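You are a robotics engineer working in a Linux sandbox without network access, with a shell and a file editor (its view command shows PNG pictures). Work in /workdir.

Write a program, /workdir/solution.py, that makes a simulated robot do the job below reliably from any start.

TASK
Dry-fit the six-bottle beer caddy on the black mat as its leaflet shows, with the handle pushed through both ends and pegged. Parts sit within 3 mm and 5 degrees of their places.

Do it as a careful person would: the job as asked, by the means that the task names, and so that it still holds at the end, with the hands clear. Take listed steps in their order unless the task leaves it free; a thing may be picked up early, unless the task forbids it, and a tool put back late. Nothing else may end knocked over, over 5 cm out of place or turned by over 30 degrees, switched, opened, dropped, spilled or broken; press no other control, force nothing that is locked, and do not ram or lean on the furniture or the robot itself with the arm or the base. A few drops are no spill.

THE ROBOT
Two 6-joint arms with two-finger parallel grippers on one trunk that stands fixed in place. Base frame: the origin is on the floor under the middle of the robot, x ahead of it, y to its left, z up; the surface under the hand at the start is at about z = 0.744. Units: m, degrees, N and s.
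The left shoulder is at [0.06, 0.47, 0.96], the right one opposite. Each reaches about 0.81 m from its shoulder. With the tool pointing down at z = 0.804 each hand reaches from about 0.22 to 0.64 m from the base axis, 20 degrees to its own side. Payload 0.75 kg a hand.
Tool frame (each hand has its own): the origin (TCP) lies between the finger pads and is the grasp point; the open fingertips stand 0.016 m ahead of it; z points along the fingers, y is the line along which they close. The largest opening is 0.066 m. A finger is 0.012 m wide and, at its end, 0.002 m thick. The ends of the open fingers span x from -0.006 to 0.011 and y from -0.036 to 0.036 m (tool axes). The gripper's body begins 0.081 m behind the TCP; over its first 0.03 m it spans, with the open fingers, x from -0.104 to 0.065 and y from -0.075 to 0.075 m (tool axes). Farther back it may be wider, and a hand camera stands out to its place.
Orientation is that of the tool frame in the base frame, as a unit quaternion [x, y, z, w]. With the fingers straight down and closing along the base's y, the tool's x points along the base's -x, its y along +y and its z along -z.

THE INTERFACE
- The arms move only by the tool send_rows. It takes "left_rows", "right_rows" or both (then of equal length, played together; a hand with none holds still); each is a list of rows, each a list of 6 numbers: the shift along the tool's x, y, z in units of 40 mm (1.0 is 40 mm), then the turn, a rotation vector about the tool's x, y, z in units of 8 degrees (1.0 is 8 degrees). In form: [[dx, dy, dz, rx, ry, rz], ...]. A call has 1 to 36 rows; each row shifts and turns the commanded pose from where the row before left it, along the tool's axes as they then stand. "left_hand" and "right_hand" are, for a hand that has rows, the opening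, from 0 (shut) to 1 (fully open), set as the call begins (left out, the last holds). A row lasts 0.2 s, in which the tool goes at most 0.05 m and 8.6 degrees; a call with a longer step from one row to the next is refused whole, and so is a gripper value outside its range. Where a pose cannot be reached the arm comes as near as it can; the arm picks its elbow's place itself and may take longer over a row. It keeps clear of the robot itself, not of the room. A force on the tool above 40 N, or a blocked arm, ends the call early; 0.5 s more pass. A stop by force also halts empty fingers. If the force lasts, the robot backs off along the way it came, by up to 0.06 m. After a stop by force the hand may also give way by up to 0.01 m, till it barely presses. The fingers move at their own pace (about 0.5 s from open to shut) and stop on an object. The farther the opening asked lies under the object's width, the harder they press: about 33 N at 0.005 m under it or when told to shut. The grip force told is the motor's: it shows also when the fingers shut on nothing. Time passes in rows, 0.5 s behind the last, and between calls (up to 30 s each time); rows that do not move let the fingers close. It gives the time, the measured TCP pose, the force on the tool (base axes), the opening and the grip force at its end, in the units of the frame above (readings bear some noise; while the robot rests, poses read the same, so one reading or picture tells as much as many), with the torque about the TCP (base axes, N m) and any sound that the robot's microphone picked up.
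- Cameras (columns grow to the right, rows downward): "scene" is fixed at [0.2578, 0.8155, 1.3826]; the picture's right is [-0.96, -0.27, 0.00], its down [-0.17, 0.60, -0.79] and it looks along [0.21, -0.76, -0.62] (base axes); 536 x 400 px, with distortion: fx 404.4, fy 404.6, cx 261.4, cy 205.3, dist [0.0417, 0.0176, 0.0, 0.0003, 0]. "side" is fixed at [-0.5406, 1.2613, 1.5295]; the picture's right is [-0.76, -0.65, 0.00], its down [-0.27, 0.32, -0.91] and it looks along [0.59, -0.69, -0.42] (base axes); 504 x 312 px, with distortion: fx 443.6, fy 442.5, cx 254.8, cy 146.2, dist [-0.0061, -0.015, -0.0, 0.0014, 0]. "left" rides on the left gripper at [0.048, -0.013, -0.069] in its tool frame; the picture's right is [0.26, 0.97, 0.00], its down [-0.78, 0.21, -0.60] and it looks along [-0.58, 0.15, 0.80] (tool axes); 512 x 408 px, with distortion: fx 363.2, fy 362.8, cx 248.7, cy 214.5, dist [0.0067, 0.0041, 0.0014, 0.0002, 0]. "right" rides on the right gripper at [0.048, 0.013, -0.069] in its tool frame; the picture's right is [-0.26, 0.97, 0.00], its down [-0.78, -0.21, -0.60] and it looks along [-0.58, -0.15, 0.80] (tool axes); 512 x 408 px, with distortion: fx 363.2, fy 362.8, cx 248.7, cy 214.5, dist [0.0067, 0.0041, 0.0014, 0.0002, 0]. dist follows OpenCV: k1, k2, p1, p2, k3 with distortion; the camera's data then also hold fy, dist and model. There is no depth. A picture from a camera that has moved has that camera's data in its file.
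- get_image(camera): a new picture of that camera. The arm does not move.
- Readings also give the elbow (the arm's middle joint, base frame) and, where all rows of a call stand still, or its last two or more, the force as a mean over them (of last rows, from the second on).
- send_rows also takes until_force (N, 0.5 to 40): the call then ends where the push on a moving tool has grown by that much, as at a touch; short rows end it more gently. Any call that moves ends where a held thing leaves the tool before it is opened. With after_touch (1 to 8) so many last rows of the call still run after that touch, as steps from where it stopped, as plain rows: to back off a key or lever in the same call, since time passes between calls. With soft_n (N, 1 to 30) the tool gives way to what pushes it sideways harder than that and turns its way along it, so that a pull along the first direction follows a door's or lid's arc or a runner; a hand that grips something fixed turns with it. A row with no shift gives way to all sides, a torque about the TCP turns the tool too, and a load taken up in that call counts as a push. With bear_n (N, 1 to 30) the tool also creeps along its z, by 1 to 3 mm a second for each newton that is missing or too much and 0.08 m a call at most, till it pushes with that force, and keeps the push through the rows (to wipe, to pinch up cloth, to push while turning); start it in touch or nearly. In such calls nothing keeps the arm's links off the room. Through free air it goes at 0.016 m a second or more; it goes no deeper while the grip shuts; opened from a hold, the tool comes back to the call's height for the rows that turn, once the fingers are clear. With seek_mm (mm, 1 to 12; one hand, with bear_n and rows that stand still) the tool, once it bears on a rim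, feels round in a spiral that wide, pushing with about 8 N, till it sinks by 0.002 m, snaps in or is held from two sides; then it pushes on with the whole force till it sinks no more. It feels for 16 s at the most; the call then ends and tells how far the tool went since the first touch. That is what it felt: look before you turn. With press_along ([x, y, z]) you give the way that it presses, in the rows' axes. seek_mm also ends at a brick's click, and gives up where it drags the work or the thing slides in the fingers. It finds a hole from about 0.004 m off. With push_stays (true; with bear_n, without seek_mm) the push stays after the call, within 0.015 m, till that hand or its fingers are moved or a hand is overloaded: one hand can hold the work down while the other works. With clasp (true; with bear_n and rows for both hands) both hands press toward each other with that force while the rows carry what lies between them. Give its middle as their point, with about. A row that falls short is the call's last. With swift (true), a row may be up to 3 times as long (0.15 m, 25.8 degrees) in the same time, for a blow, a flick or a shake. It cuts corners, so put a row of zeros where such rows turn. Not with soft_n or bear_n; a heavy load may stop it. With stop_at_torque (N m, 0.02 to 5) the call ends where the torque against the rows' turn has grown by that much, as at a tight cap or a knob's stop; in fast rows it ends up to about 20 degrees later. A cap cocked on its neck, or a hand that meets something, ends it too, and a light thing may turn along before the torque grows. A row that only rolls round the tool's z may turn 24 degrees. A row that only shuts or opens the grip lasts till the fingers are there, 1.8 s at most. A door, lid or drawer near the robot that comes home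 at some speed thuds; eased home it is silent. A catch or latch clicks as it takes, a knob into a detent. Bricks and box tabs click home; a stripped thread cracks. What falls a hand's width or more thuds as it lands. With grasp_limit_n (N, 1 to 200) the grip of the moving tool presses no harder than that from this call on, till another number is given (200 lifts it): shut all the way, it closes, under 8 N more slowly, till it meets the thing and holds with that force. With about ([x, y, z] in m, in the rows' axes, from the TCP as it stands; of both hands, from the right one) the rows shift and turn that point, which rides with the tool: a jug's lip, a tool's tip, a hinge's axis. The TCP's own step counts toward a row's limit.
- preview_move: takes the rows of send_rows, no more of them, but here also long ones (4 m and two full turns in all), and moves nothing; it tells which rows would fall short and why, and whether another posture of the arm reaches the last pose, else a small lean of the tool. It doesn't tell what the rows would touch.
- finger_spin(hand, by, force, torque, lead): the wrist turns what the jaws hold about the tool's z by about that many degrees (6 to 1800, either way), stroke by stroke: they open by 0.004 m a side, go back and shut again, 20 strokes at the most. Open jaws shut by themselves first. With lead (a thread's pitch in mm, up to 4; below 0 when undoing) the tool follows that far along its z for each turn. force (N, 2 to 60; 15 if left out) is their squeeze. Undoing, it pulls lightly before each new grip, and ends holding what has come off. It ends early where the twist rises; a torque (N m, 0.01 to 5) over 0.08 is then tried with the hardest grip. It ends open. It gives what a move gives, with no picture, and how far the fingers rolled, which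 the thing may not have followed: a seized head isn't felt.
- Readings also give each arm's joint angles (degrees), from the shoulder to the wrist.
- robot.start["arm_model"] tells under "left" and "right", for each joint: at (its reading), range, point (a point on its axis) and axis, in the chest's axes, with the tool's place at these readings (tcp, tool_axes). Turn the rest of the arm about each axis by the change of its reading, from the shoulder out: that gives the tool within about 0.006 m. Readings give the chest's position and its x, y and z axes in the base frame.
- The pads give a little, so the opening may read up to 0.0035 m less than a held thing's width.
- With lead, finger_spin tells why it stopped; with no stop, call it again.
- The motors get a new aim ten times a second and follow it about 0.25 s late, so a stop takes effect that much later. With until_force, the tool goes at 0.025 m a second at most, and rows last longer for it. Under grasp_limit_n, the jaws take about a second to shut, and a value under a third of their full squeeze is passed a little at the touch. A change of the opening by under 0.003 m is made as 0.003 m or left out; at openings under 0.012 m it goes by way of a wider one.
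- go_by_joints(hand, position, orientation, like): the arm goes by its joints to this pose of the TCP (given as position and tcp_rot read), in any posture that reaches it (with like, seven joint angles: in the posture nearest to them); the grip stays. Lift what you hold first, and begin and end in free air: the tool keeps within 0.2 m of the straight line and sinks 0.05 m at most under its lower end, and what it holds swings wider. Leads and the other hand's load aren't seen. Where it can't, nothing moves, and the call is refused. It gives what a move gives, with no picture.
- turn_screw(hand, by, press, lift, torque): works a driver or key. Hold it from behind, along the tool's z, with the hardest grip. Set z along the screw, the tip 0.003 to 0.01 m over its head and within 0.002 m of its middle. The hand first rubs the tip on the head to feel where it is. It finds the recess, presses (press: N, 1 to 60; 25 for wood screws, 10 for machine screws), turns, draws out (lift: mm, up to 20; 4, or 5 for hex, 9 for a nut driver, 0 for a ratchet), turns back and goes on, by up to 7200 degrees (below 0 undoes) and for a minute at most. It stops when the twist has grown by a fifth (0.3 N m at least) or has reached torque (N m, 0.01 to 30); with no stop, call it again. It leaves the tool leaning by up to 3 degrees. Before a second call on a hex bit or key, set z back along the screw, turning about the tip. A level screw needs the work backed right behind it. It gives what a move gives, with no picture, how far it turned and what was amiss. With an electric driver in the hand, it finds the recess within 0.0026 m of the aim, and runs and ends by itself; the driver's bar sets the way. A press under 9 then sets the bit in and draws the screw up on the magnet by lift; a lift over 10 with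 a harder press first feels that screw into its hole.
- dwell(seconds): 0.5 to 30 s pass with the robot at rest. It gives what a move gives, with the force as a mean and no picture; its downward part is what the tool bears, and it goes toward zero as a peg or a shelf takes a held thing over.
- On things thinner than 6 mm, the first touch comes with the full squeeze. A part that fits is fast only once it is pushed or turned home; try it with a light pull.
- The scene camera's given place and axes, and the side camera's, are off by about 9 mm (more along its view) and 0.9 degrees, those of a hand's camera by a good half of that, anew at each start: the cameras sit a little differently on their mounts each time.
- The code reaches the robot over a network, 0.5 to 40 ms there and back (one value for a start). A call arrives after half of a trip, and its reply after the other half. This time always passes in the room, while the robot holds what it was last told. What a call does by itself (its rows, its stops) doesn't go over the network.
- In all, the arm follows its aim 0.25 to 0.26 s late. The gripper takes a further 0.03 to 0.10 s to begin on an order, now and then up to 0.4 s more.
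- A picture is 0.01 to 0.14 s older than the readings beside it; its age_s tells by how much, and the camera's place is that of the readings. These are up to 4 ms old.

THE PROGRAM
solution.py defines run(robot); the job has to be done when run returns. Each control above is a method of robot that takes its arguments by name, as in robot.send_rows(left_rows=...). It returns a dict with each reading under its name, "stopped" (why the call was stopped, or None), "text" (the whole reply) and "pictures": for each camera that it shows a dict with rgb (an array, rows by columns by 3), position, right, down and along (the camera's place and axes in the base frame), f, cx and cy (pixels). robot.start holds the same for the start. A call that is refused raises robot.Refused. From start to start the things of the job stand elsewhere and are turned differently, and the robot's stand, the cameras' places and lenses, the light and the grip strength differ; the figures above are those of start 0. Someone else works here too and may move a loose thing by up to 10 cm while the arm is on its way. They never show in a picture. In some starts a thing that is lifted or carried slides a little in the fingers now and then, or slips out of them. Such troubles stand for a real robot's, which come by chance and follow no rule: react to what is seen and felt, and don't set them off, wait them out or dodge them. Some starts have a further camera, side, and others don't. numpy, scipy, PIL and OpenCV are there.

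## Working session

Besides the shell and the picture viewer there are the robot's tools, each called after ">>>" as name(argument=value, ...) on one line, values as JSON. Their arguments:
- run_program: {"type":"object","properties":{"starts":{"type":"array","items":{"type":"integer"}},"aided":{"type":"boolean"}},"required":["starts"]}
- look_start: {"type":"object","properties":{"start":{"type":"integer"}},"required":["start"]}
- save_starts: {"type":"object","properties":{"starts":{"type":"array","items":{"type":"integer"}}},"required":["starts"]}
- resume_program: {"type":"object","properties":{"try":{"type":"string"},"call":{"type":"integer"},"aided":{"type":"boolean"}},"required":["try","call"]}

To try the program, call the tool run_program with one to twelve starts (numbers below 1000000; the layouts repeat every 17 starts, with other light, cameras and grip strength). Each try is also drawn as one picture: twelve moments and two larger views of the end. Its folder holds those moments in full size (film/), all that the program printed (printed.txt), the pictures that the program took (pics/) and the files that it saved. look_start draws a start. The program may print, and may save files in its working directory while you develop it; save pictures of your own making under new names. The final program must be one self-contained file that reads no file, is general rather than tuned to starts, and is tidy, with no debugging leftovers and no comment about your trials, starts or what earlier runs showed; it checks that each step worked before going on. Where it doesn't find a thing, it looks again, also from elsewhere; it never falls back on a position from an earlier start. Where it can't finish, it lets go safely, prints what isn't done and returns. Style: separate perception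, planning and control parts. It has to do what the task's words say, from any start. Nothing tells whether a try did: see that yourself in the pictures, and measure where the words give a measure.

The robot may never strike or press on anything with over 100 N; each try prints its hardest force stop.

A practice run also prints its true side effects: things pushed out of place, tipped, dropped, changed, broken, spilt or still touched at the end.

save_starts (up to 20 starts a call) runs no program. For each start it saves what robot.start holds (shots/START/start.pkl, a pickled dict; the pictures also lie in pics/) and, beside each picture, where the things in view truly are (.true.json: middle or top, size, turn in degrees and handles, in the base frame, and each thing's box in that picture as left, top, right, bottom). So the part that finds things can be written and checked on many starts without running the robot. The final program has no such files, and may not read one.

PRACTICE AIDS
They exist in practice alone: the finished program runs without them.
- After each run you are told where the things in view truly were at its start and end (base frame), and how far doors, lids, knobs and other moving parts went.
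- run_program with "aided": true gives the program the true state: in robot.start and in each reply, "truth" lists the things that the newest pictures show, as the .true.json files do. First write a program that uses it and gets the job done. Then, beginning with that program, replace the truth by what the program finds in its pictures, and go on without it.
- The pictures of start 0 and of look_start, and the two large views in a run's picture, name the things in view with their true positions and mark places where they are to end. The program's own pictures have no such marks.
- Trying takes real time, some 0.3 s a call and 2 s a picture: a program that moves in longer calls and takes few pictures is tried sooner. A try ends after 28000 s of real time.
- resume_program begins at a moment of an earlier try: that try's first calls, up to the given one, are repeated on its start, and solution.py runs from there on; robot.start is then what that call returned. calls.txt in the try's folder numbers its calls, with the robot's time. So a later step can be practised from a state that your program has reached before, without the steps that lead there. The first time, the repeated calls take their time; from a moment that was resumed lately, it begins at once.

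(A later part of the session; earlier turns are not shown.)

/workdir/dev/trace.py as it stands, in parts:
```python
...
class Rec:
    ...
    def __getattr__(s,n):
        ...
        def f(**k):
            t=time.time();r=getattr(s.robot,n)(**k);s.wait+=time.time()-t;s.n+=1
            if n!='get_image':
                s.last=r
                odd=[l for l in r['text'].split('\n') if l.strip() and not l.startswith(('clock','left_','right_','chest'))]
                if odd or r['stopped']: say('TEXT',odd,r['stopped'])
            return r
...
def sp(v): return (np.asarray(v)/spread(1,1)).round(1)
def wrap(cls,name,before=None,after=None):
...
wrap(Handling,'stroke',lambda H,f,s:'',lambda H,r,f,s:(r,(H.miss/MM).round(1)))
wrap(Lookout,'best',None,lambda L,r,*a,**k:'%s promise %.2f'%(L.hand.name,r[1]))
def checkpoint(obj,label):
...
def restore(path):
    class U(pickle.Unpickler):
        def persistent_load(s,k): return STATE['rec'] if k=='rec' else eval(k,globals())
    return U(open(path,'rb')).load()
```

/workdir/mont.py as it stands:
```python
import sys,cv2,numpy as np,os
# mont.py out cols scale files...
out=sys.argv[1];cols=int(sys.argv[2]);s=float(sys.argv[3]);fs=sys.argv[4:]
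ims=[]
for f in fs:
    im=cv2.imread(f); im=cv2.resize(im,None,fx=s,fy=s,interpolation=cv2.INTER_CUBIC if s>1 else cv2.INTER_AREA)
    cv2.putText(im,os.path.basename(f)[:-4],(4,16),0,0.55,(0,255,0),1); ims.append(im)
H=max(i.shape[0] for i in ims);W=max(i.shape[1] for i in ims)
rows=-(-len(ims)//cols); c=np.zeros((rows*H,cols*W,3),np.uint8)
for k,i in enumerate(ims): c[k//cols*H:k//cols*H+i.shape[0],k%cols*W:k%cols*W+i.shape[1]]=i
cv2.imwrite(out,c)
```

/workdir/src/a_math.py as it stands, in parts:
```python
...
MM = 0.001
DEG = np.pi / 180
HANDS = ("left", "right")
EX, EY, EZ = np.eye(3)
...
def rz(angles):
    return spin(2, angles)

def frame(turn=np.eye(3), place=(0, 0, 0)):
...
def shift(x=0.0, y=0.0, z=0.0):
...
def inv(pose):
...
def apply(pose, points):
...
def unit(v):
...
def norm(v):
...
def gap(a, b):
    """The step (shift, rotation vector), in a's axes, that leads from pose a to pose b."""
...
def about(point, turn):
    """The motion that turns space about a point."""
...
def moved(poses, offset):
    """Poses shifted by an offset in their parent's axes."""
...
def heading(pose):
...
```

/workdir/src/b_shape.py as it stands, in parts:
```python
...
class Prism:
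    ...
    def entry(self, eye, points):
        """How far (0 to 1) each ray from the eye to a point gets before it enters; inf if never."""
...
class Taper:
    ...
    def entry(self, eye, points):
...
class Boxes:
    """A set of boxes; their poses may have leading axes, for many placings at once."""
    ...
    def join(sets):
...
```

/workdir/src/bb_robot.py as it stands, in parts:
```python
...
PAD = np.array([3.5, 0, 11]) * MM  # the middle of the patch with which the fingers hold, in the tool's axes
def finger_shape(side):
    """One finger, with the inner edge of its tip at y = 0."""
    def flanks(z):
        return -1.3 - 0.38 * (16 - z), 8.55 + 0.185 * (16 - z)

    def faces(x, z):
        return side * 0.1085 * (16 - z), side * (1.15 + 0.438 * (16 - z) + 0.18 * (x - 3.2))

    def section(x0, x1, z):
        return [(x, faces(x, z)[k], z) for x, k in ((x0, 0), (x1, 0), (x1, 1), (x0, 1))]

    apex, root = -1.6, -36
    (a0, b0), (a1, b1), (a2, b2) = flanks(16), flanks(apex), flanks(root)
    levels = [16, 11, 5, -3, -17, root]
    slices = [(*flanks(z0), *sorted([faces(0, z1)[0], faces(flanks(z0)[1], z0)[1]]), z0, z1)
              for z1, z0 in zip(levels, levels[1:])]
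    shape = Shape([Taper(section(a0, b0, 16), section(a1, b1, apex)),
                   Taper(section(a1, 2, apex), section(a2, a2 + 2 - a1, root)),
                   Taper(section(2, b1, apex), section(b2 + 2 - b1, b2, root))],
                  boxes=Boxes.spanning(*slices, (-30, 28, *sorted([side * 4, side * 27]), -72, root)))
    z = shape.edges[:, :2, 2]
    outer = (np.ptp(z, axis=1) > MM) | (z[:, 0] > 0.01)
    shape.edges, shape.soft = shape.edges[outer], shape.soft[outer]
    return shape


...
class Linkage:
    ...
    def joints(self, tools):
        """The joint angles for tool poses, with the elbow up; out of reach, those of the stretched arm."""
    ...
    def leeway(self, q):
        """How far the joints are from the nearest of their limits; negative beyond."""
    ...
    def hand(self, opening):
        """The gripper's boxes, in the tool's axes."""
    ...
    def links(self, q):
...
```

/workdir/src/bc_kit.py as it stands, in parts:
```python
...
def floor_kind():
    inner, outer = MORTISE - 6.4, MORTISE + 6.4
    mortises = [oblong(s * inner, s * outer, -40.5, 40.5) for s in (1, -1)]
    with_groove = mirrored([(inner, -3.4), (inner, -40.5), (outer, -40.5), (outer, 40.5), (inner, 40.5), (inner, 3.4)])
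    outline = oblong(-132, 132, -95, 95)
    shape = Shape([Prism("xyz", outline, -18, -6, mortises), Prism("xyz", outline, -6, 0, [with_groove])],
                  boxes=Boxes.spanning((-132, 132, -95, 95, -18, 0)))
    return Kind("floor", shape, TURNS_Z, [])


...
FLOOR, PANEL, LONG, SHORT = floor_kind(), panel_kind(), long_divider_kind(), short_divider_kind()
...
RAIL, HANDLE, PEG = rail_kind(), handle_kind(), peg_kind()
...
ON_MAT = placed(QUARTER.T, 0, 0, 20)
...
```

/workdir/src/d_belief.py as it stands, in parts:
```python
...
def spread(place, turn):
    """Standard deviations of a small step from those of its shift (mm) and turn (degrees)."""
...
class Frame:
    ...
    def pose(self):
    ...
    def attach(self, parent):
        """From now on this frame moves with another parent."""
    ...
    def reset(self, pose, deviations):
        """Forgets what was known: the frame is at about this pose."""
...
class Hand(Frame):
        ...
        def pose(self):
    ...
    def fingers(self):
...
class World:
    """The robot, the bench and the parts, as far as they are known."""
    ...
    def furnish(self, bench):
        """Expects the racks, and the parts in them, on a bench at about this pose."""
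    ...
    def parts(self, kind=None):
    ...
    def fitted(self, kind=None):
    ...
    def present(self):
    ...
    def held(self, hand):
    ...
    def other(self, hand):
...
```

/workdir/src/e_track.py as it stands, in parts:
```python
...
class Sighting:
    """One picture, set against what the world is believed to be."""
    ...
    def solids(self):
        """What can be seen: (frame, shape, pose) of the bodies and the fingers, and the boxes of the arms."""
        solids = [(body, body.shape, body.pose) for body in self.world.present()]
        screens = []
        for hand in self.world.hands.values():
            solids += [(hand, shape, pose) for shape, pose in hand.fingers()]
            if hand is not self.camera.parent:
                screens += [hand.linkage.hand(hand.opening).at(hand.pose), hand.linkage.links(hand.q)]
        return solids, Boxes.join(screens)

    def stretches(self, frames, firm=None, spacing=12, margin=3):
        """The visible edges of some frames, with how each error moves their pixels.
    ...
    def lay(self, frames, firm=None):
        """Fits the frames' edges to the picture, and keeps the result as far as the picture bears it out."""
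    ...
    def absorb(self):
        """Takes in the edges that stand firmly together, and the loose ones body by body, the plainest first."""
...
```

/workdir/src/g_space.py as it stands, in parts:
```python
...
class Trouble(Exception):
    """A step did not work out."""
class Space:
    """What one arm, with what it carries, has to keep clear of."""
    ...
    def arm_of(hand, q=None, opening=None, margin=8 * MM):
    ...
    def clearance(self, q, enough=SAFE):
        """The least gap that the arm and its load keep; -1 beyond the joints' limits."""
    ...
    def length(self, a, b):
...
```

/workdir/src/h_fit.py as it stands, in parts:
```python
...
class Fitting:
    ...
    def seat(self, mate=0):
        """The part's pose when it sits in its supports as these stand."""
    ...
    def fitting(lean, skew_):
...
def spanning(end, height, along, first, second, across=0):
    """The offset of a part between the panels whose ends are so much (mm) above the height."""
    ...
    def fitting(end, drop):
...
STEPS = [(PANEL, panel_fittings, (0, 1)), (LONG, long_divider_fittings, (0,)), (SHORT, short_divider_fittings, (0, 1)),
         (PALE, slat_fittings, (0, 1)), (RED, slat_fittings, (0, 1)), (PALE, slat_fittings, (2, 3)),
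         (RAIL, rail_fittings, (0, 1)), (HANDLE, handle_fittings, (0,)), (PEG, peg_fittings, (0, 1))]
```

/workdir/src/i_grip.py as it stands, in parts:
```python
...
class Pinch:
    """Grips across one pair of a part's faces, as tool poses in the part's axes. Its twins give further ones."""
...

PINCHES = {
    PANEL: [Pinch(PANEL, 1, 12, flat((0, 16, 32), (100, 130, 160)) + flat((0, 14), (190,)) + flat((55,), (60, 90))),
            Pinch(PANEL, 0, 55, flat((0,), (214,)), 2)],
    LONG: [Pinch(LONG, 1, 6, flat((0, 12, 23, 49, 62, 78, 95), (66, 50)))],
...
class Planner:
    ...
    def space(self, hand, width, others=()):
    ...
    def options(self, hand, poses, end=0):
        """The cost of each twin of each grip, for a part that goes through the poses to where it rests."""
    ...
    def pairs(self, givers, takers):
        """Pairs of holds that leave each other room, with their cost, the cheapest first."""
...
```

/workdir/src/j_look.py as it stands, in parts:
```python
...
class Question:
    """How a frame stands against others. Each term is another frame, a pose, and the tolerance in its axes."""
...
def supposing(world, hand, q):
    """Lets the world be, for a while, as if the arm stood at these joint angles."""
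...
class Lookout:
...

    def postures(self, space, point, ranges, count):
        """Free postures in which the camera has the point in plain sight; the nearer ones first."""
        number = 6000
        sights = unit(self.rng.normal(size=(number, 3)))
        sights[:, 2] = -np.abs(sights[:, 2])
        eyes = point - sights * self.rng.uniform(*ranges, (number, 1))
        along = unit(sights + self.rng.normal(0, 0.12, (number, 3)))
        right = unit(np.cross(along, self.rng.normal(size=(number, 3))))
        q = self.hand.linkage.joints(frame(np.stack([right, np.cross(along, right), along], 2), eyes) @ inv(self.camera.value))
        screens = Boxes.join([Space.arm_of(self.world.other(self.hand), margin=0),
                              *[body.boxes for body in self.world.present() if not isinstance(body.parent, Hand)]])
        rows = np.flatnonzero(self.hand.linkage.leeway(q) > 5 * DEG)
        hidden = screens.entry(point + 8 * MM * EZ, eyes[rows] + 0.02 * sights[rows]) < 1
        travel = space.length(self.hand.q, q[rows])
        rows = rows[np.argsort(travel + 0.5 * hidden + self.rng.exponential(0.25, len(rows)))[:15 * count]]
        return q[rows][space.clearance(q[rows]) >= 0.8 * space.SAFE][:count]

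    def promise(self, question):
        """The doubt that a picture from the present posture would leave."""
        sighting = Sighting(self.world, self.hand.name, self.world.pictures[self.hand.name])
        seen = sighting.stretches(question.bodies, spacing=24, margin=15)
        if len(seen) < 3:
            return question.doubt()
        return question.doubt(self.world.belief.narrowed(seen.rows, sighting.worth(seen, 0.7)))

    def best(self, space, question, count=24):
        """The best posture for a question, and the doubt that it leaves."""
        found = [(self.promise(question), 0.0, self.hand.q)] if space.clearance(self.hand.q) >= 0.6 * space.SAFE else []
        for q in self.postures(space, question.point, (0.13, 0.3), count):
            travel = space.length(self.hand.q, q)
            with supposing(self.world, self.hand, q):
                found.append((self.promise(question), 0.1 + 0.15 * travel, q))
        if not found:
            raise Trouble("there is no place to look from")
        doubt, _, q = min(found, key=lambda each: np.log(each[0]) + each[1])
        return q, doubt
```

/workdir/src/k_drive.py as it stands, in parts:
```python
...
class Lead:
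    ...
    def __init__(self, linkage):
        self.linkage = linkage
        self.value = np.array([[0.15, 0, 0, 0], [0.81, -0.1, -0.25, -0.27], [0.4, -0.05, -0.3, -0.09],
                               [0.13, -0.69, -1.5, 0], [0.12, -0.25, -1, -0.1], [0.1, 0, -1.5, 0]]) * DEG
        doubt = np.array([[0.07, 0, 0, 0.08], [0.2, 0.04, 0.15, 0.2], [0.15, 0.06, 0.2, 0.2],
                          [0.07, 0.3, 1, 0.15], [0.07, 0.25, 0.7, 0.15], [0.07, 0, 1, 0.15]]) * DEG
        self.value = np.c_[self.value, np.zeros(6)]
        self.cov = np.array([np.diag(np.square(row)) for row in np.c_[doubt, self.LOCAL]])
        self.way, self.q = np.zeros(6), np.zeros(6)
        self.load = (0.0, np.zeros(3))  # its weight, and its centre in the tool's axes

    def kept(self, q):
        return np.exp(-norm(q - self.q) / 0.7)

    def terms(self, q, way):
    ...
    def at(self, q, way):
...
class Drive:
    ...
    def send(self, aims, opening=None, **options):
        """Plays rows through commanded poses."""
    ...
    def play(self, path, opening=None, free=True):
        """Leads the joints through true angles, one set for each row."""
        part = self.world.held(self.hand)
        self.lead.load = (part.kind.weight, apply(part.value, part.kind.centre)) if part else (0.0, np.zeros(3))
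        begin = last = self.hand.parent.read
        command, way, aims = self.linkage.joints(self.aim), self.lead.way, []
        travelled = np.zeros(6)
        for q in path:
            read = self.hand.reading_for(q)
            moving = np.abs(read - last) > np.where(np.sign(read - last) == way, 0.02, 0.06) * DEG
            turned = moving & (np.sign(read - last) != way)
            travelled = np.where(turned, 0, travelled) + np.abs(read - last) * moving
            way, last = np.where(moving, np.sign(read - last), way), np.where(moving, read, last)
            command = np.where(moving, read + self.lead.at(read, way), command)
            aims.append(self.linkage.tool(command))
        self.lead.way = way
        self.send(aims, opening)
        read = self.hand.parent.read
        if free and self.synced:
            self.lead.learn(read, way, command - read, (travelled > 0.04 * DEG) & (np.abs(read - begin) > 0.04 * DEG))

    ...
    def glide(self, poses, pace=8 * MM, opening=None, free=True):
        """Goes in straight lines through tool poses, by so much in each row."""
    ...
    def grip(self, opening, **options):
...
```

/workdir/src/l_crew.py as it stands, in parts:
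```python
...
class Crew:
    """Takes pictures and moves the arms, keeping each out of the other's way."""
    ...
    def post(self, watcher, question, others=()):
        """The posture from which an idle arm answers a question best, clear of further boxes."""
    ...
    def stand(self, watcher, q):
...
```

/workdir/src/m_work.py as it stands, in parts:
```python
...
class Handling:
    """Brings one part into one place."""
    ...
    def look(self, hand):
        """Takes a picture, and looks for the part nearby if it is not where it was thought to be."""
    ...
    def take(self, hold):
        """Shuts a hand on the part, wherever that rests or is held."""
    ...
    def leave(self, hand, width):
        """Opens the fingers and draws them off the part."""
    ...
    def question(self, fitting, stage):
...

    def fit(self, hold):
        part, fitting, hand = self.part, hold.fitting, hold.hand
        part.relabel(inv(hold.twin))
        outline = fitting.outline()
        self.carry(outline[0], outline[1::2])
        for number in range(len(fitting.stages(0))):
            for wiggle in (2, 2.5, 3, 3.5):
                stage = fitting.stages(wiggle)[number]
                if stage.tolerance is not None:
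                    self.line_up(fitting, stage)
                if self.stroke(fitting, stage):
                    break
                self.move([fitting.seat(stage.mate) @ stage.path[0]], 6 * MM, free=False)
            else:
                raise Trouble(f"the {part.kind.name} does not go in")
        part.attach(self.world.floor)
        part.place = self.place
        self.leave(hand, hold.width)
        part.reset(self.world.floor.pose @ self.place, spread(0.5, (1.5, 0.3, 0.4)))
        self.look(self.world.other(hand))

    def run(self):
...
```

```bash
cd /workdir && cat runs/008_start2/log.txt | cut -c1-230; tail -3 runs/008_start2/calls.txt; grep -c . runs/008_start2/calls.txt
```

```text
   0     1 CHECKPOINT end panel 0
   0     2 take end_panel0 right c[  0.   0. 130.] tilt 68 head -0 q[  30.   16.  135. -138.   44.  -20.] cost 0.0
   2     4   TEXT ["right joints allow a turn about the tool's z of: [200.0, -140.0]"] None
   2     4   travel -> 3 corners q[  40.    1.  148. -124.   46.  -27.] right err [-0.5 -0.7 -2.6] 0.4 lead [-0.01 -0.15  0.   -0.02  0.   -0.47] F [0. 3. 4.] w 66.1
   3     5   look -> right floor0 449/0.65 end_panel0 1628/0.58 end_panel1 942/0.53 short_divider0 294/0.60 short_divider1 597/0.74
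   4     5   TEXT ["right joints allow a turn about the tool's z of: [190.0, -150.0]"] None
   4     5   glide -> right err [-0.6  0.5  0.5] 0.3 lead [-0.03 -0.05 -0.77  0.15  0.34 -0.09] F [-8. -3.  4.] w 39.9
   5     6   look -> right floor0 319/0.51 end_panel0 1509/0.52 end_panel1 517/0.42 short_divider0 250/0.51 short_divider1 143/0.69
   6     7   TEXT ["right joints allow a turn about the tool's z of: [190.0, -150.0]"] None
   6     7   glide -> right err [ 0.2 -1.8  0.3] 0.2 lead [ 0.2   0.01 -0.86  0.22  0.3  -0.22] F [-8. -4.  4.] w 39.9
   6     7   settle [-0.4 -1.8 -0.   0.1 -0.  -0.1]
   7     7     TEXT ["right joints allow a turn about the tool's z of: [190.0, -150.0]"] None
   8     8     TEXT ["right joints allow a turn about the tool's z of: [190.0, -150.0]"] None
   8     8   settle -> (False, array([ 0.6, -0. , -0.1,  0. , -0. , -0.2]))
   9     8   TEXT ["right joints allow a turn about the tool's z of: [190.0, -150.0]"] None
   9     8   grip -> right  lead [ 0.04 -0.2  -0.04  0.16  0.04 -0.2 ] F [2. 3. 3.] w 11.4
   9     8 take -> [-0.6 -0.  -0.1  0.   0.1 -0. ]
  10     9 TEXT ["right joints allow a turn about the tool's z of: [200.0, -140.0]"] None
  10     9 glide -> right err [1.7 0.4 3.8] 0.6 lead [-0.01 -1.55 -0.73 -0.26  0.41  0.09] F [ -0.   0. -12.] w 11.4
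  10     9 fit end_panel0 fitting 0.0 right c[ -0.   0. 129.] tilt 68 head -1 q[ 50.  39.  92. -97.  46. -55.] cost 0.0
  11    10   TEXT ["right joints allow a turn about the tool's z of: [240.0, -110.0]"] None
  11    10   travel -> 4 corners q[ 51.  33.  91. -91.  46. -63.] right err [0.8 0.8 1.9] 0.8 lead [ 0.06 -0.56 -0.79 -0.12  0.39  0.12] F [ -9. -10.   0.] w 11.4
  11    10   line_up 
  11    10     best -> left promise 1.57
  13    12     TEXT ["left joints allow a turn about the tool's z of: [270.0, -80.0]"] None
  13    12     travel -> 3 corners q[33. 60. 48. 73. 43. 96.] left err [-2.4 -2.5 -2.5] 0.5 lead [-0.13 -0.9  -0.35  0.78 -0.38 -0.33] F [-19.  11.   5.] w 66.1
  14    14     look -> left floor0 1203/0.69 end_panel0 748/0.61 top_rail0 69/0.31 top_rail1 118/0.23 | inhand [-1.   0.1 -0.6  0.3  0.7  0.1]
  15    14     TEXT ["right joints allow a turn about the tool's z of: [230.0, -120.0]"] None
  15    14     glide -> right err [-0.7 -0.3  0.4] 0.5 lead [-0.09 -0.51  0.23 -1.15  0.15  1.01] F [1. 2. 3.] w 11.4
  16    15     look -> left floor0 941/0.65 end_panel0 903/0.61 top_rail0 69/0.24 top_rail1 119/0.34 | inhand [-0.9  0.1 -0.6  0.2  0.5  0.2]
  17    16     look -> right floor0 523/0.03! end_panel0 1281/0.52 short_divider0 286/-0.00! | inhand [-0.6  0.2 -0.1  0.   0.6 -0.1]
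  17    16     settle [ 1.2  1.3 -0.2  0.1 -0.1  0.2]
  18    16       TEXT ["right joints allow a turn about the tool's z of: [230.0, -120.0]"] None
  19    17       TEXT ["right joints allow a turn about the tool's z of: [230.0, -120.0]"] None
  20    17       TEXT ["right joints allow a turn about the tool's z of: [230.0, -120.0]"] None
  21    18       TEXT ["right joints allow a turn about the tool's z of: [230.0, -120.0]"] None
  21    18     settle -> (False, array([ 1.4,  0.5,  2.1, -0.2,  0.1,  0. ]))
  21    18   line_up -> doubt 2.01
  21    18   stroke 
  22    19     TEXT ["right joints allow a turn about the tool's z of: [230.0, -120.0]"] None
  22    19     glide -> right err [ 0.1  0.3 -0.1] 0.4 lead [ 0.11 -0.49 -0.97 -0.21  0.57 -0.03] F [-8. -9.  3.] w 11.4
  23    20     look -> left floor0 868/0.60 end_panel0 982/0.57 top_rail0 69/0.13 top_rail1 119/0.46 | inhand [-0.6  0.3 -0.2  0.2  0.6  0.3]
  23    20   stroke -> (np.True_, array([ 0.7, -0.6, -0.6]))
  23    20   stroke 
  24    21     TEXT ["right joints allow a turn about the tool's z of: [230.0, -120.0]"] None
  24    21     glide -> right err [ 0.8 -0.7  2.3] 0.3 lead [ 0.15 -0.31 -0.9  -0.6   0.36  0.44] F [ -9. -11.   5.] w 11.4
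  25    22     look -> left floor0 871/0.59 end_panel0 1017/0.49 top_rail0 69/0.23 top_rail1 119/0.49 | inhand [-0.6  0.3 -0.3  0.3  1.1  0.5]
  25    22   stroke -> (np.True_, array([ 0.8, -1.1,  2.4]))
  26    22   TEXT ["right joints allow a turn about the tool's z of: [230.0, -120.0]"] None
  26    22   grip -> right  lead [ 0.13 -0.36 -0.6  -0.59  0.35  0.41] F [ -7. -10.   3.] w 40.3
  27    23   TEXT ["right joints allow a turn about the tool's z of: [230.0, -120.0]"] None
  27    23   glide -> right err [ 0.  -3.1 -4.3] 0.8 lead [ 0.21 -1.84 -0.1  -0.05  0.19 -0.27] F [ 7. 11. -8.] w 40.3
  28    24   look -> left floor0 872/0.57 end_panel0 1035/0.47 top_rail0 69/0.25 top_rail1 106/0.39
  28    24 fit -> (array([ 0.8, -0.6,  0. , -0.7, -0. ,  0.2]), 'floor', array([-0.7, -0.5,  0.5, -0.1, -0.1,  0. ]))
  28    24 CHECKPOINT end panel 28
  28    24 take end_panel1 right c[  0.   0. 190.] tilt 30 head -1 q[ 13.   3. 112. -11.  37.  20.] cost 0.0
  29    26   TEXT ["right joints allow a turn about the tool's z of: [150.0, -190.0]"] None
  29    26   travel -> 4 corners q[ 14.  -9. 110. -10.  50.  19.] right err [-1.8  1.8  2.2] 0.3 lead [-0.22 -1.06 -0.12  0.15 -0.32  0.17] F [12.  4.  3.] w 66.1
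  30    27   look -> right end_panel1 945/0.48
  31    28   TEXT ["right joints allow a turn about the tool's z of: [150.0, -190.0]"] None
  31    28   glide -> right err [ 0.7  0.9 -2.3] 0.5 lead [-0.26 -0.4   0.23 -0.11 -0.68 -0.05] F [1. 1. 5.] w 39.9
  32    29   look -> right end_panel1 1643/0.45!
  32    29   regain -> ('end_panel1', False)
  33    29   TEXT ["right joints allow a turn about the tool's z of: [150.0, -190.0]"] None
  33    29   glide -> right err [-0.3  1.3  0.3] 0.3 lead [-0.26 -0.21 -0.9   0.06 -0.3  -0.06] F [-10.  -2.  -0.] w 39.9
  33    29   settle [-0.1 -1.4  0.4  0.2  0.2 -0.1]
  34    29     TEXT ["right joints allow a turn about the tool's z of: [150.0, -190.0]"] None
  34    29   settle -> (True, array([ 1.1, -0.3,  0.5,  0.2,  0.3, -0.2]))
  35    30   TEXT ["right joints allow a turn about the tool's z of: [150.0, -190.0]"] None
  35    30   grip -> right  lead [-0.18 -0.25 -0.84  0.16 -0.07 -0.21] F [-8. -2. -0.] w 11.4
  35    30 take -> [-1.4  0.  -0.5 -0.  -0.3  0. ]
  36    31 TEXT ["right joints allow a turn about the tool's z of: [160.0, -190.0]"] None
  36    31 glide -> right err [ 0.2  1.  -0.5] 0.3 lead [-0.15 -1.69 -0.86 -0.45 -0.23  0.33] F [ 2.  0. -9.] w 11.4
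  37    33 TEXT ["right joints allow a turn about the tool's z of: [190.0, -150.0]"] None
  37    33 travel -> 3 corners q[ 50.  10.  68.   7.  72. -16.] right err [ 0.3  0.9 -4. ] 0.6 lead [-0.01 -2.15 -0.18  0.36 -0.34 -0.13] F [12. 15.  6.] w 11.4
  37    33 take end_panel1 left c[ 16.  -0. 160.] tilt 83 head -114 q[  40.   35.   65.   86.   73. -100.] cost 0.2
  38    36   TEXT ["left joints allow a turn about the tool's z of: [70.0, -270.0]"] None
  38    36   travel -> 2 corners q[  31.   31.   70.   84.   82. -102.] left err [0.2 0.6 2.2] 0.5 lead [-0.17 -1.96  0.05  0.58  0.22 -0.36] F [ 17. -11.   0.] w 66.1
  39    37   look -> left end_panel1 726/0.67 | inhand [-32.7  -0.   11.1 150.3   0.6  99. ]
  40    38   TEXT ["left joints allow a turn about the tool's z of: [70.0, -270.0]"] None
  40    38   glide -> left err [-0.1  0.5 -1.1] 0.3 lead [-0.03 -0.46 -0.88  0.77  0.    0.1 ] F [-15.  11.  -2.] w 39.9
  41    39   look -> left end_panel1 1147/0.66 | inhand [-32.8  -0.   11.2 150.1   0.5  99.2]
  42    39   TEXT ["left joints allow a turn about the tool's z of: [70.0, -270.0]"] None
  42    39   glide -> left err [0.7 1.  0.9] 0.3 lead [ 0.1  -0.33 -1.1   0.16 -0.04  0.18] F [-14.  12.  -3.] w 39.9
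  42    39   settle [ 0.6 -0.3  1.4  0.2  0.3  0.1]
  43    39     TEXT ["left joints allow a turn about the tool's z of: [70.0, -270.0]"] None
  44    40     TEXT ["left joints allow a turn about the tool's z of: [70.0, -270.0]"] None
  44    40   settle -> (False, array([ 0.1, -0.4,  0.7,  0.1,  0. , -0. ]))
  45    41   TEXT ["left joints allow a turn about the tool's z of: [70.0, -270.0]"] None
  45    41   grip -> left  lead [ 0.05 -0.41 -0.72  0.42 -0.18 -0.03] F [-9.  8. -0.] w 11.4
  45    41 take -> [ 0.5 -0.  -0.7  0.   0.1 -0. ]
  46    41 TEXT ["right joints allow a turn about the tool's z of: [190.0, -150.0]"] None
  46    41 grip -> right  lead [ 0.03 -1.79 -0.45  0.07 -0.03 -0.14] F [ 8. 10.  5.] w 40.3
  47    42 TEXT ["right joints allow a turn about the tool's z of: [190.0, -150.0]"] None
  47    42 glide -> right err [-1.  -0.2  4. ] 0.8 lead [-0.08 -1.39 -1.18  0.    0.29  0.16] F [ 1.  3. -6.] w 40.3
  47    42 fit end_panel1 fitting 0.0 left c[ 17.   0. 160.] tilt 82 head -1 q[  53.   39.   96. -112.   59.  139.] cost 0.2
  48    45   TEXT ["left joints allow a turn about the tool's z of: [300.0, -40.0]"] None
  48    45   travel -> 5 corners q[  53.   33.   96. -109.   57.  132.] left err [0.1 3.2 2.5] 0.7 lead [-0.09 -0.5  -0.4  -0.68 -0.27  0.1 ] F [ 1. -1.  3.] w 11.4
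  48    45   line_up 
  48    45     best -> right promise 4.15
  49    46     TEXT ["right joints allow a turn about the tool's z of: [190.0, -150.0]"] None
  49    46     travel -> 2 corners q[ 49.   6.  64.   8.  79. -16.] right err [-0.2 -0.5  1.4] 0.1 lead [-0.03 -1.47 -0.74 -0.03 -0.04  0.24] F [ 0.  1. -6.] w 66.1
  50    47     look -> right floor0 309/0.69 end_panel1 814/0.51 red_slat0 128/0.53 red_slat1 188/0.53 pale_slat0 182/0.58 pale_slat1 69/0.53 | inhand [ 0.6 -0.  -0.   0.1  0.1 -0.2]
  51    48     TEXT ["left joints allow a turn about the tool's z of: [300.0, -40.0]"] None
  51    48     glide -> left err [ 0.4 -0.3  1. ] 0.5 lead [ 0.14 -0.34 -1.3  -0.43  0.43 -0.35] F [-7. 10.  2.] w 11.4
  52    48     look -> right floor0 146/0.62 end_panel1 637/0.50 | inhand [ 0.7 -0.   0.1  0.1  0.1 -0.2]
  53    49     look -> left end_panel1 987/0.54 | inhand [ 0.1 -0.1 -0.3  0.  -0.2 -0.1]
  53    49     settle [-0.1  1.9 -1.1  0.5 -0.1  0.2]
  54    49       TEXT ["left joints allow a turn about the tool's z of: [300.0, -40.0]"] None
  54    49     settle -> (True, array([-0.8, -0.4,  0.9,  0. , -0. , -0.1]))
  54    49   line_up -> doubt 1.97
  54    49   stroke 
  55    51     TEXT ["left joints allow a turn about the tool's z of: [300.0, -40.0]"] None
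  55    51     glide -> left err [ 0.4 -2.3  6.9] 1.2 lead [-0.22 -0.19  0.01 -0.08  0.05  0.9 ] F [ 2. -4.  5.] w 11.4
  56    52     look -> right floor0 147/0.70 end_panel1 625/0.51 | inhand [ 0.3 -0.1 -0.8  0.1 -0.1 -0.3]
  56    52   stroke -> (np.False_, array([3.9, 0.2, 7.9]))
  57    52   TEXT ["left joints allow a turn about the tool's z of: [300.0, -40.0]"] None
  57    52   glide -> left err [ 0.6 -0.5 -0.7] 0.3 lead [-0.13 -2.31  0.   -0.36 -0.14 -0.  ] F [  9. -13. -11.] w 11.4
  57    52   line_up 
  57    52     best -> right promise 2.15
  58    53     look -> right floor0 178/0.70 end_panel1 619/0.50 | inhand [ 0.1 -0.1 -0.7  0.   0.1 -0.3]
  59    54     TEXT ["left joints allow a turn about the tool's z of: [300.0, -40.0]"] None
  59    54     glide -> left err [ 0.2 -0.6 -0.7] 0.2 lead [-0.16 -2.33 -0.13 -0.34 -0.3  -0.04] F [ 6. -8. -9.] w 11.4
  60    54     look -> right floor0 178/0.68 end_panel1 619/0.51 | inhand [ 0.1 -0.1 -0.7  0.1  0.2 -0.3]
  61    55     look -> left end_panel1 1005/0.55 | inhand [-0.  -0.1 -0.4 -0.   0.2 -0.3]
  61    55     settle [-0.9  0.5  0.5 -0.1  0.3 -0. ]
  62    55       TEXT ["left joints allow a turn about the tool's z of: [300.0, -40.0]"] None
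  63    56       TEXT ["left joints allow a turn about the tool's z of: [300.0, -40.0]"] None
  64    56       TEXT ["left joints allow a turn about the tool's z of: [300.0, -40.0]"] None
  65    57       TEXT ["left joints allow a turn about the tool's z of: [300.0, -40.0]"] None
  65    57     settle -> (False, array([ 1.2, -0.7,  0.6, -0.2, -0.6,  0.1]))
  65    57   line_up -> doubt 2.29
  65    57   stroke 
  66    58     TEXT ["left joints allow a turn about the tool's z of: [300.0, -40.0]"] None
  66    58     glide -> left err [-0.7 -0.5  1.6] 0.3 lead [-0.21 -0.38 -0.32 -0.41  0.25 -0.28] F [ 1. -2.  2.] w 11.4
  67    59     look -> right floor0 124/0.73 end_panel1 572/0.45 | inhand [-0.1 -0.1 -0.3  0.1  0.2 -0.4]
  67    59   stroke -> (np.True_, array([ 0.3, -0. ,  1.5]))
  67    59   stroke 
  68    59     TEXT ["left joints allow a turn about the tool's z of: [310.0, -30.0]"] None
  68    59     glide -> left err [-0.2 -0.8  3. ] 0.5 lead [-0.16 -0.24 -0.23 -0.26  0.41  0.18] F [-1. -0.  4.] w 11.4
  69    60     look -> right floor0 115/0.75 end_panel1 573/0.47 | inhand [-0.1 -0.1 -0.2  0.1 -0.4 -0.2]
  69    60   stroke -> (np.True_, array([-0.7, -0.5,  2.9]))
  70    61   TEXT ["left joints allow a turn about the tool's z of: [310.0, -30.0]"] None
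  70    61   grip -> left  lead [-0.07 -0.46 -0.21 -0.55  0.32  0.33] F [-5.  7.  4.] w 40.3
  71    61   TEXT ["left joints allow a turn about the tool's z of: [310.0, -30.0]"] None
  71    61   glide -> left err [0.4 1.7 0.9] 0.2 lead [ 0.18 -1.78  0.   -0.06  0.31  0.08] F [  7. -10.  -8.] w 40.3
  72    62   look -> right floor0 104/0.72 end_panel1 796/0.46
  72    62 fit -> (array([-0. ,  0.2,  0.4, -0.1,  0.1, -0.3]), 'floor', array([-0.5, -0.5,  0.7, -0.1, -0. , -0. ]))
70 101.6 s send_rows
71 103.7 s send_rows
72 103.8 s get_image
72
```

View /workdir/runs/008_start2/film.png

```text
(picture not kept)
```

```bash
cd /workdir && python3 mont.py v/a.png 4 0.47 $(ls runs/008_start2/ov/*.jpg | head -20) && sed -i "s/not l.startswith(('clock','left_','right_','chest'))/not l.startswith(('clock','left_','right_','chest')) and 'joints allow' not in l/" dev/trace.py
```

```text
(no output)
```

View /workdir/v/a.png

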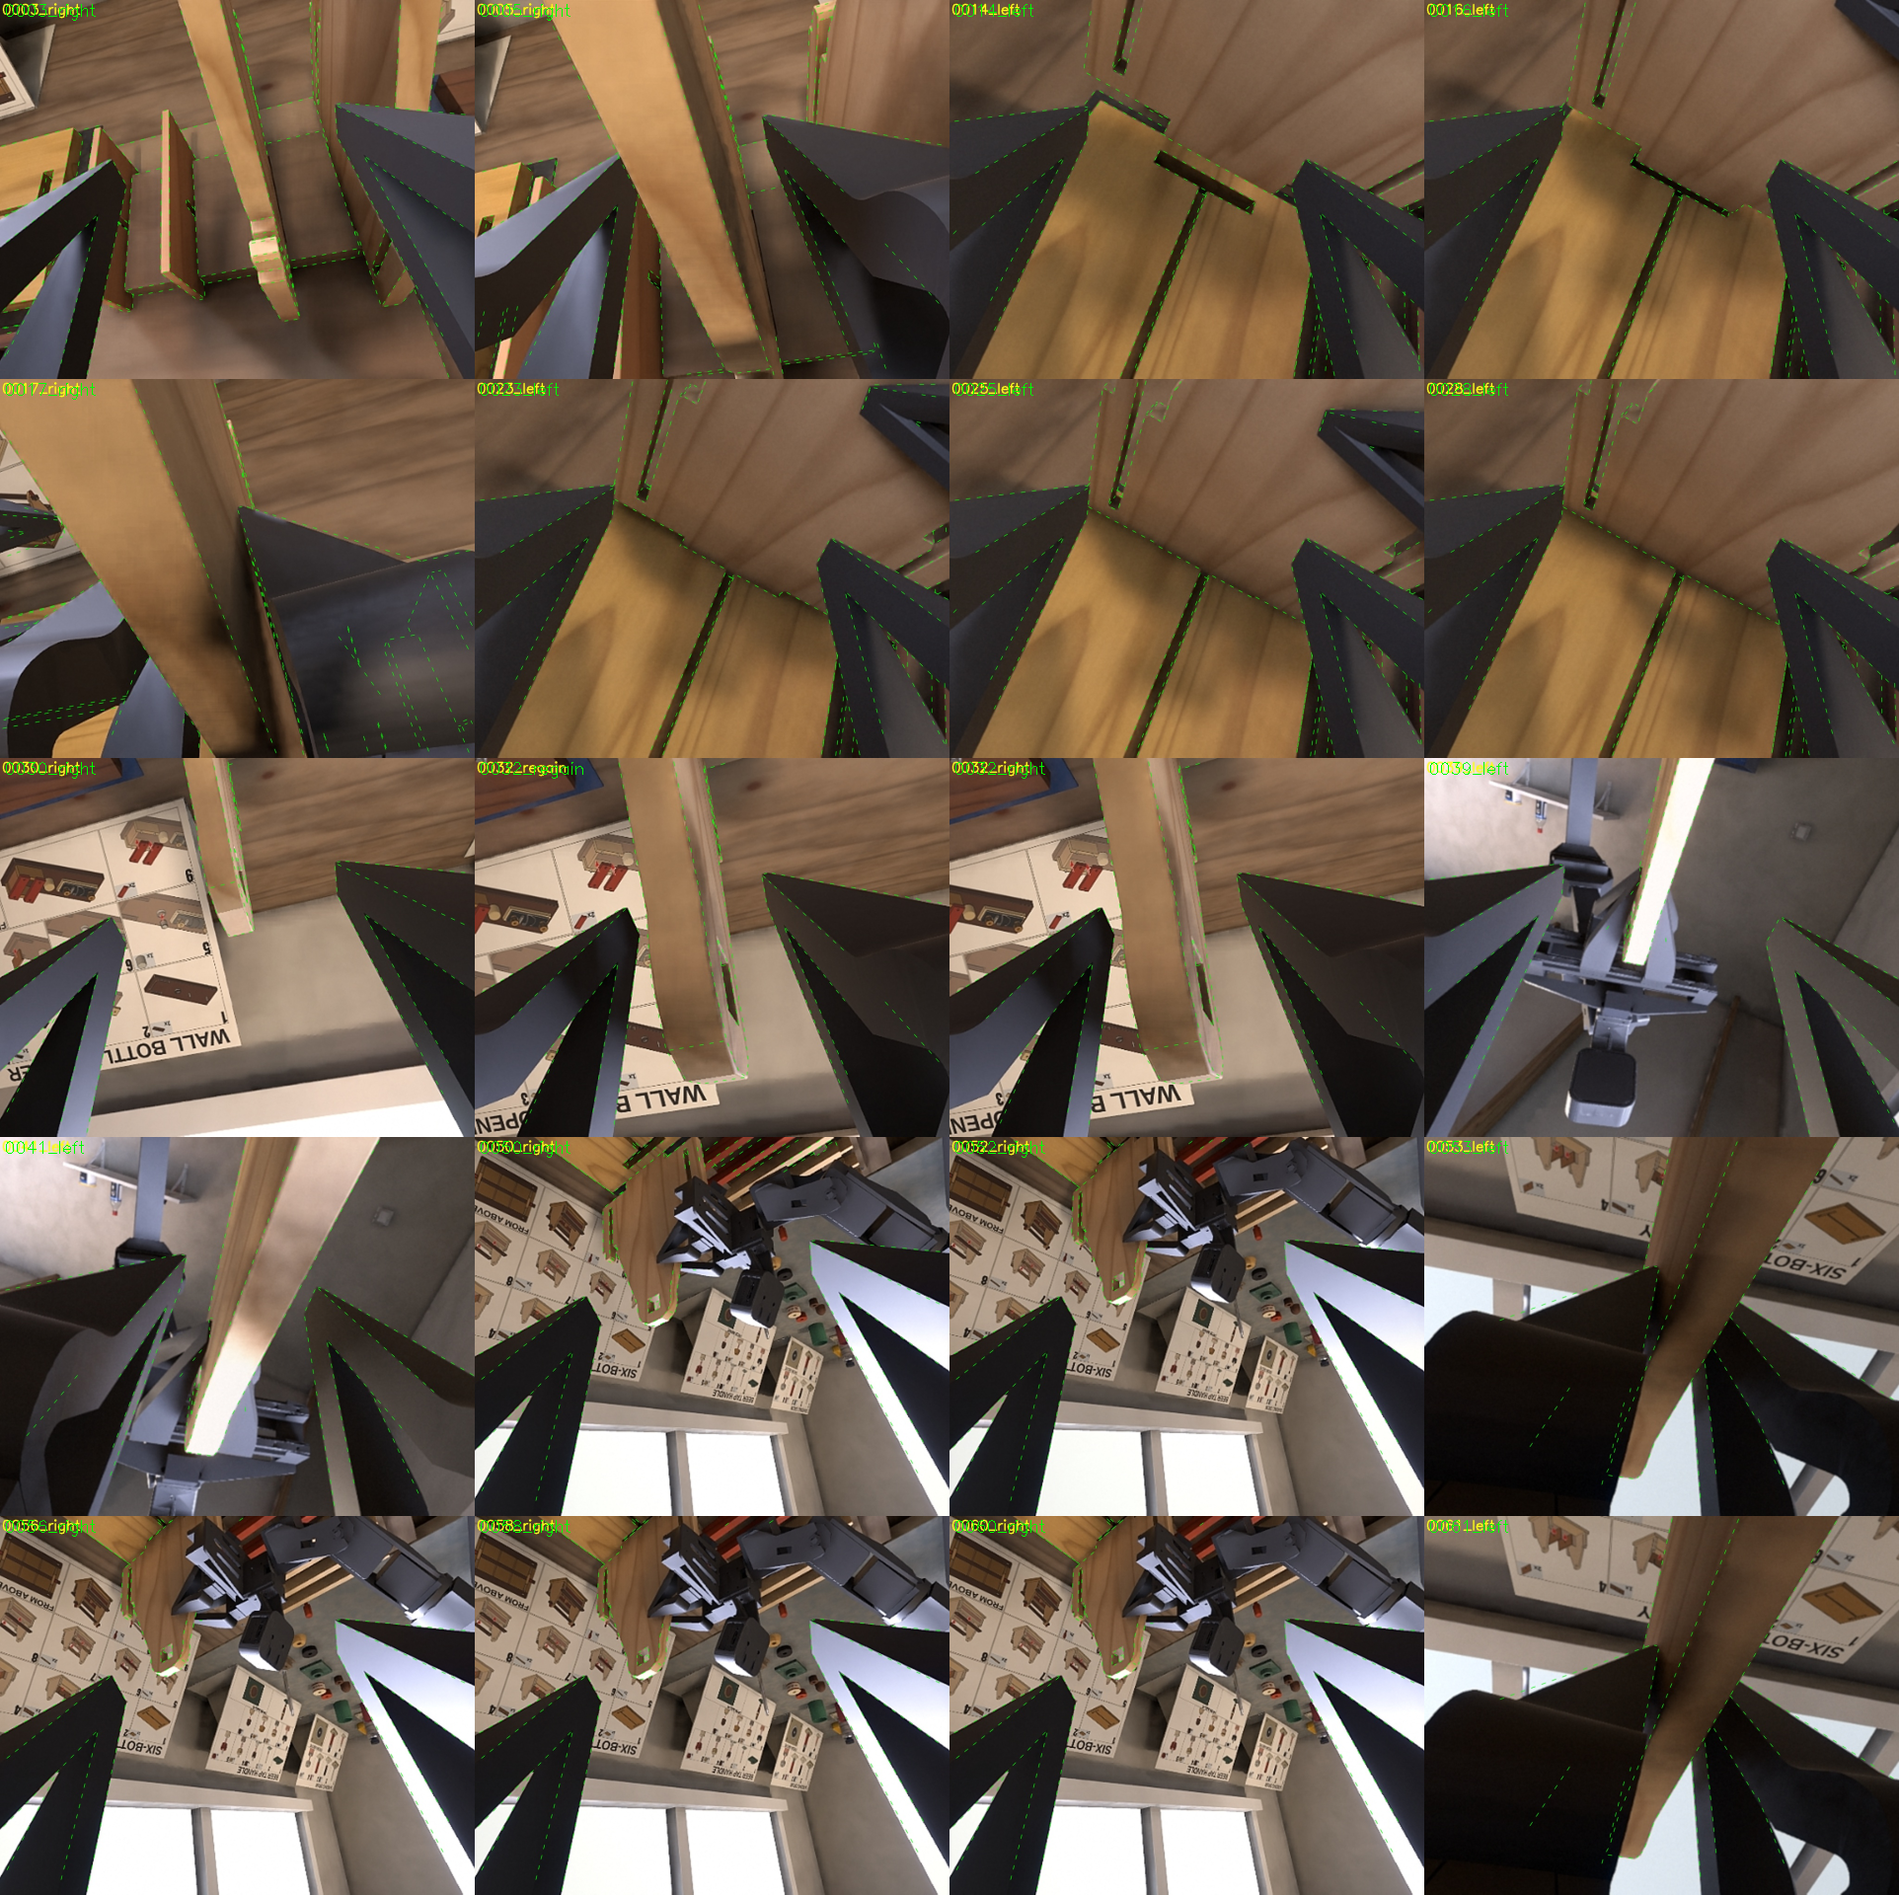

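```bash
cd /workdir && python3 - <<'E'
def sub(p,*pairs):
    s=open(p).read()
    for a,b in zip(pairs[::2],pairs[1::2]):
        assert a in s,(p,a)
        s=s.replace(a,b)
    open(p,'w').write(s)
open('dev/ed.py','w').write('''def sub(p,*pairs):
    p='/workdir/'+p;s=open(p).read()
    for a,b in zip(pairs[::2],pairs[1::2]):
        assert a in s,(p,a)
        s=s.replace(a,b)
    open(p,'w').write(s)
def between(p,a,b,new):
    p='/workdir/'+p;s=open(p).read();i=s.index(a);j=s.index(b,i+1) if b else len(s)
    open(p,'w').write(s[:i]+new+s[j:])
''')
exec(open('dev/ed.py').read())
sub('src/bb_robot.py','''boxes=Boxes.spanning(*slices, (-30, 28, *sorted([side * 4, side * 27]), -72, root)))''','''boxes=Boxes.join([Boxes.spanning(*slices), FINGER_ROOTS[side]]))''',
'''in the tool's axes


def finger_shape''','''in the tool's axes
FINGER_ROOTS = {side: Boxes.spanning((-30, 28, *sorted([side * 4, side * 27]), -72, -36)) for side in (1, -1)}


def finger_shape''')
sub('src/e_track.py','''hand.linkage.links(hand.q)]
''','''hand.linkage.links(hand.q)]
            else:
                screens += [roots.at(hand.pose @ shift(y=side * hand.opening / 2)) for side, roots in FINGER_ROOTS.items()]
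''')
sub('src/bc_kit.py','''boxes=Boxes.spanning((-132, 132, -95, 95, -18, 0)))''','''boxes=Boxes.spanning((-inner, inner, -40.5, 40.5, -18, 0), (-132, 132, 40.5, 95, -18, 0), (-132, 132, -95, -40.5, -18, 0),
                                       (outer, 132, -40.5, 40.5, -18, 0), (-132, -outer, -40.5, 40.5, -18, 0)))''')
sub('src/i_grip.py','''PINCHES = {
''','''PINCHES = {
    FLOOR: [Pinch(FLOOR, 0, 13.6, [(125.2, 0, -3)])],
''')
between('src/j_look.py','    def postures(','    def promise(','''    def eyes(self, point, ranges, number=8000):
        """Camera poses all around a point that look at it."""
        sights = unit(self.rng.normal(size=(number, 3)))
        sights[:, 2] = 0.1 - np.abs(sights[:, 2])
        along = unit(sights + self.rng.normal(0, 0.12, (number, 3)))
        right = unit(np.cross(along, self.rng.normal(size=(number, 3))))
        return frame(np.stack([right, np.cross(along, right), along], 2), point - sights * self.rng.uniform(*ranges, (number, 1)))

    def postures(self, space, eyes, point, count):
        """Free postures for some of the camera poses, rather those that are near the point and have it in plain sight."""
        q = self.hand.linkage.joints(eyes @ inv(self.camera.value))
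        rows = np.flatnonzero(self.hand.linkage.leeway(q) > 4 * DEG)[:1200]
        rows = rows[space.clearance(q[rows]) >= 0.8 * space.SAFE]
        screens = Boxes.join([Space.arm_of(self.world.other(self.hand), margin=0), *[body.boxes for body in self.world.present()]])
        places = eyes[rows, :3, 3]
        ends = point + 0.02 * unit(places - point)
        hidden = [screens.entry(place, end[None])[0] < 1 for place, end in zip(places[:300], ends)]
        costs = (space.length(self.hand.q, q[rows]) * 0.5 + 4 * norm(places - point) + self.rng.exponential(0.4, len(rows)))[:300]
        return q[rows[np.argsort(costs + 0.7 * np.array(hidden))[:count]]]

''')
between('src/j_look.py','    def best(',None,'''    def best(self, space, question):
        """The best posture for a question, and the doubt that it leaves."""
        found = [(np.log(self.promise(question)), self.hand.q)] if space.clearance(self.hand.q) >= 0.6 * space.SAFE else []
        eyes = self.eyes(question.point, (0.13, 0.38))
        for count in (20, 12):
            for q in self.postures(space, eyes, question.point, count):
                effort = 0.1 + 0.15 * space.length(self.hand.q, q)
                with supposing(self.world, self.hand, q):
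                    found.append((np.log(self.promise(question)) + effort, q))
            if not found:
                raise Trouble("there is no place to look from")
            found.sort(key=lambda each: each[0])
            steps = self.rng.normal(size=(150, 6)) * spread(25, 8)
            eyes = self.hand.linkage.tool(found[0][1]) @ self.camera.value @ frame(Rotation.from_rotvec(steps[:, 3:]).as_matrix(), steps[:, :3])
        return found[0][1], np.exp(found[0][0])
''')
sub('src/m_work.py','''        part.attach(self.world.floor)
        part.place = self.place
        self.leave(hand, hold.width)
''','''        part.attach(self.world.floor)
        part.place = self.place
        if abs(part.value[2, 1]) > np.sin(5 * DEG):
            self.tip_up(hand, fitting.seat(), hold.width)
        self.leave(hand, hold.width)
''','''    def fit(self, hold):''','''    def tip_up(self, hand, seat, width):
        """Leads a leaning part upright between the loosened fingers."""
        pads = apply(hand.pose, PAD)
        self.crew.drives[hand].grip(width + 5 * MM)
        self.crew.drives[hand].glide([moved(hand.pose, apply(seat @ inv(self.part.pose), pads) - pads)], 3 * MM)
        self.crew.drives[hand].grip(width + 25 * MM)
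        self.part.reset(seat, spread(0.5, (3, 0.3, 0.4)))

    def drag(self, hand, target):
        """Takes the floor by one end and brings that end to where it is in the target pose."""
        floor, drive = self.part, self.crew.drives[hand]
        holds = self.planner.holds(hand, self.planner.options(hand, floor.pose[None]))
        if not holds:
            return
        hold = min(holds.values(), key=lambda each: each.cost)
        end = apply(hold.grip, PAD)
        if norm((apply(floor.pose, end) - apply(target, end))[:2]) < 1.5 * MM:
            return
        self.take(hold)
        along = np.sign(end[0]) * (apply(target, end) - apply(floor.pose, end * [-1.05, 1, 1]))
        turn = about(apply(floor.pose, end), rz(np.arctan2(along[1], along[0]) - heading(floor.pose)))
        height, tool = floor.pose[2, 3], moved(turn @ hand.pose, (apply(target, end) - apply(floor.pose, end)) * [1, 1, 0])
        drive.glide([moved(hand.pose, 5 * MM * EZ), moved(tool, 5 * MM * EZ)], 2 * MM, free=False)
        for _ in range(3):
            miss = (tool[:3, 3] - hand.pose[:3, 3]) * [1, 1, 0]
            if norm(miss) > 0.8 * MM:
                drive.send([moved(drive.aim, miss * share) for share in (0.5, 1, 1)])
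        drive.glide([tool], 2 * MM, free=False)
        floor.attach(self.world.bench)
        floor.reset(frame(rz(heading(floor.pose)), (*floor.pose[:2, 3], height)), spread((2, 2, 0.3), (0.1, 0.1, 1)))
        self.leave(hand, hold.width)
        self.crew.stand(hand, self.crew.post(hand, Question(self.world, floor, (self.world.mat, floor.pose, spread(1, 0.3)))))
        self.look(hand)

    def fit(self, hold):''')
sub('src/k_drive.py',"if part else (0.0, np.zeros(3))","if part and part.kind is not FLOOR else (0.0, np.zeros(3))")
sub('dev/trace.py','''wrap(Lookout''','''wrap(Handling,'drag',lambda H,h,t:h.name,lambda H,r,h,t:('floor',sp(gap(H.world.mat.pose@ON_MAT,H.world.floor.pose))))
def _send(d,r,aims,*a,**k):
    p=d.world.held(d.hand)
    with open('joints.pkl','ab') as f: pickle.dump((STATE['rec'].n,d.hand.name,np.array([d.linkage.joints(x) for x in aims]),d.hand.parent.read,d.lead.way,d.lead.terms(d.hand.parent.read,d.lead.way),STATE['rec'].last['clock'],STATE['rec'].last[d.hand.name+'_contact_force'],sys._getframe(2).f_locals.get('free')),f)
wrap(Drive,'send',None,_send)
wrap(Lookout''')
E
cat > dev/ex5.py <<'E'
def run(robot):
    cfg=eval(open('/workdir/dev/cfg').read());R=Rec(robot,cfg.get('call',0))
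    try:
        if cfg.get('run'):
            C=restore('/workdir/runs/%s/ck/%d.pkl'%(cfg['run'],cfg['call']));W=STATE['world']=C.world;C.album=[]
        else:
            W=STATE['world']=World(robot.start);W.furnish(shift(.552,-.002,.74))
            for h in HANDS: Sighting(W,h,W.pictures[h]).lay([W.hands[h]])
            for h in ('scene',*HANDS): Sighting(W,h,W.pictures[h]).absorb()
            for b,xy in zip(W.parts(PEG),[(.466,.426),(.676,.163)]): b.reset(shift(*xy,.766),spread((3,3,1),1));b.lost=False
            C=Crew(R,W)
            for h in ('right','left'): Handling(C,W.floor,None,[]).drag(W.hands[h],W.mat.pose@shift(x=-.001)@frame(rz(-3.8*DEG))@ON_MAT)
        todo=[(kind,fit,kind.places[i]) for kind,fit,idx in STEPS for i in idx]
        for kind,fit,place in todo[len(W.fitted())-1:cfg.get('until',16)]:
            checkpoint(C,kind.name)
            part=[b for b in W.parts(kind) if b.place is None][0]
            Handling(C,part,place,fit(W,place)).run()
        checkpoint(C,'end')
    except Exception: traceback.print_exc()
    print('calls',R.n,'wait %.0f total %.0f'%(R.wait,time.time()-T0))
E
echo "dict(until=5)" > dev/cfg; python3 build.py dev/trace.py dev/ex5.py
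```

```text
2389 lines
```

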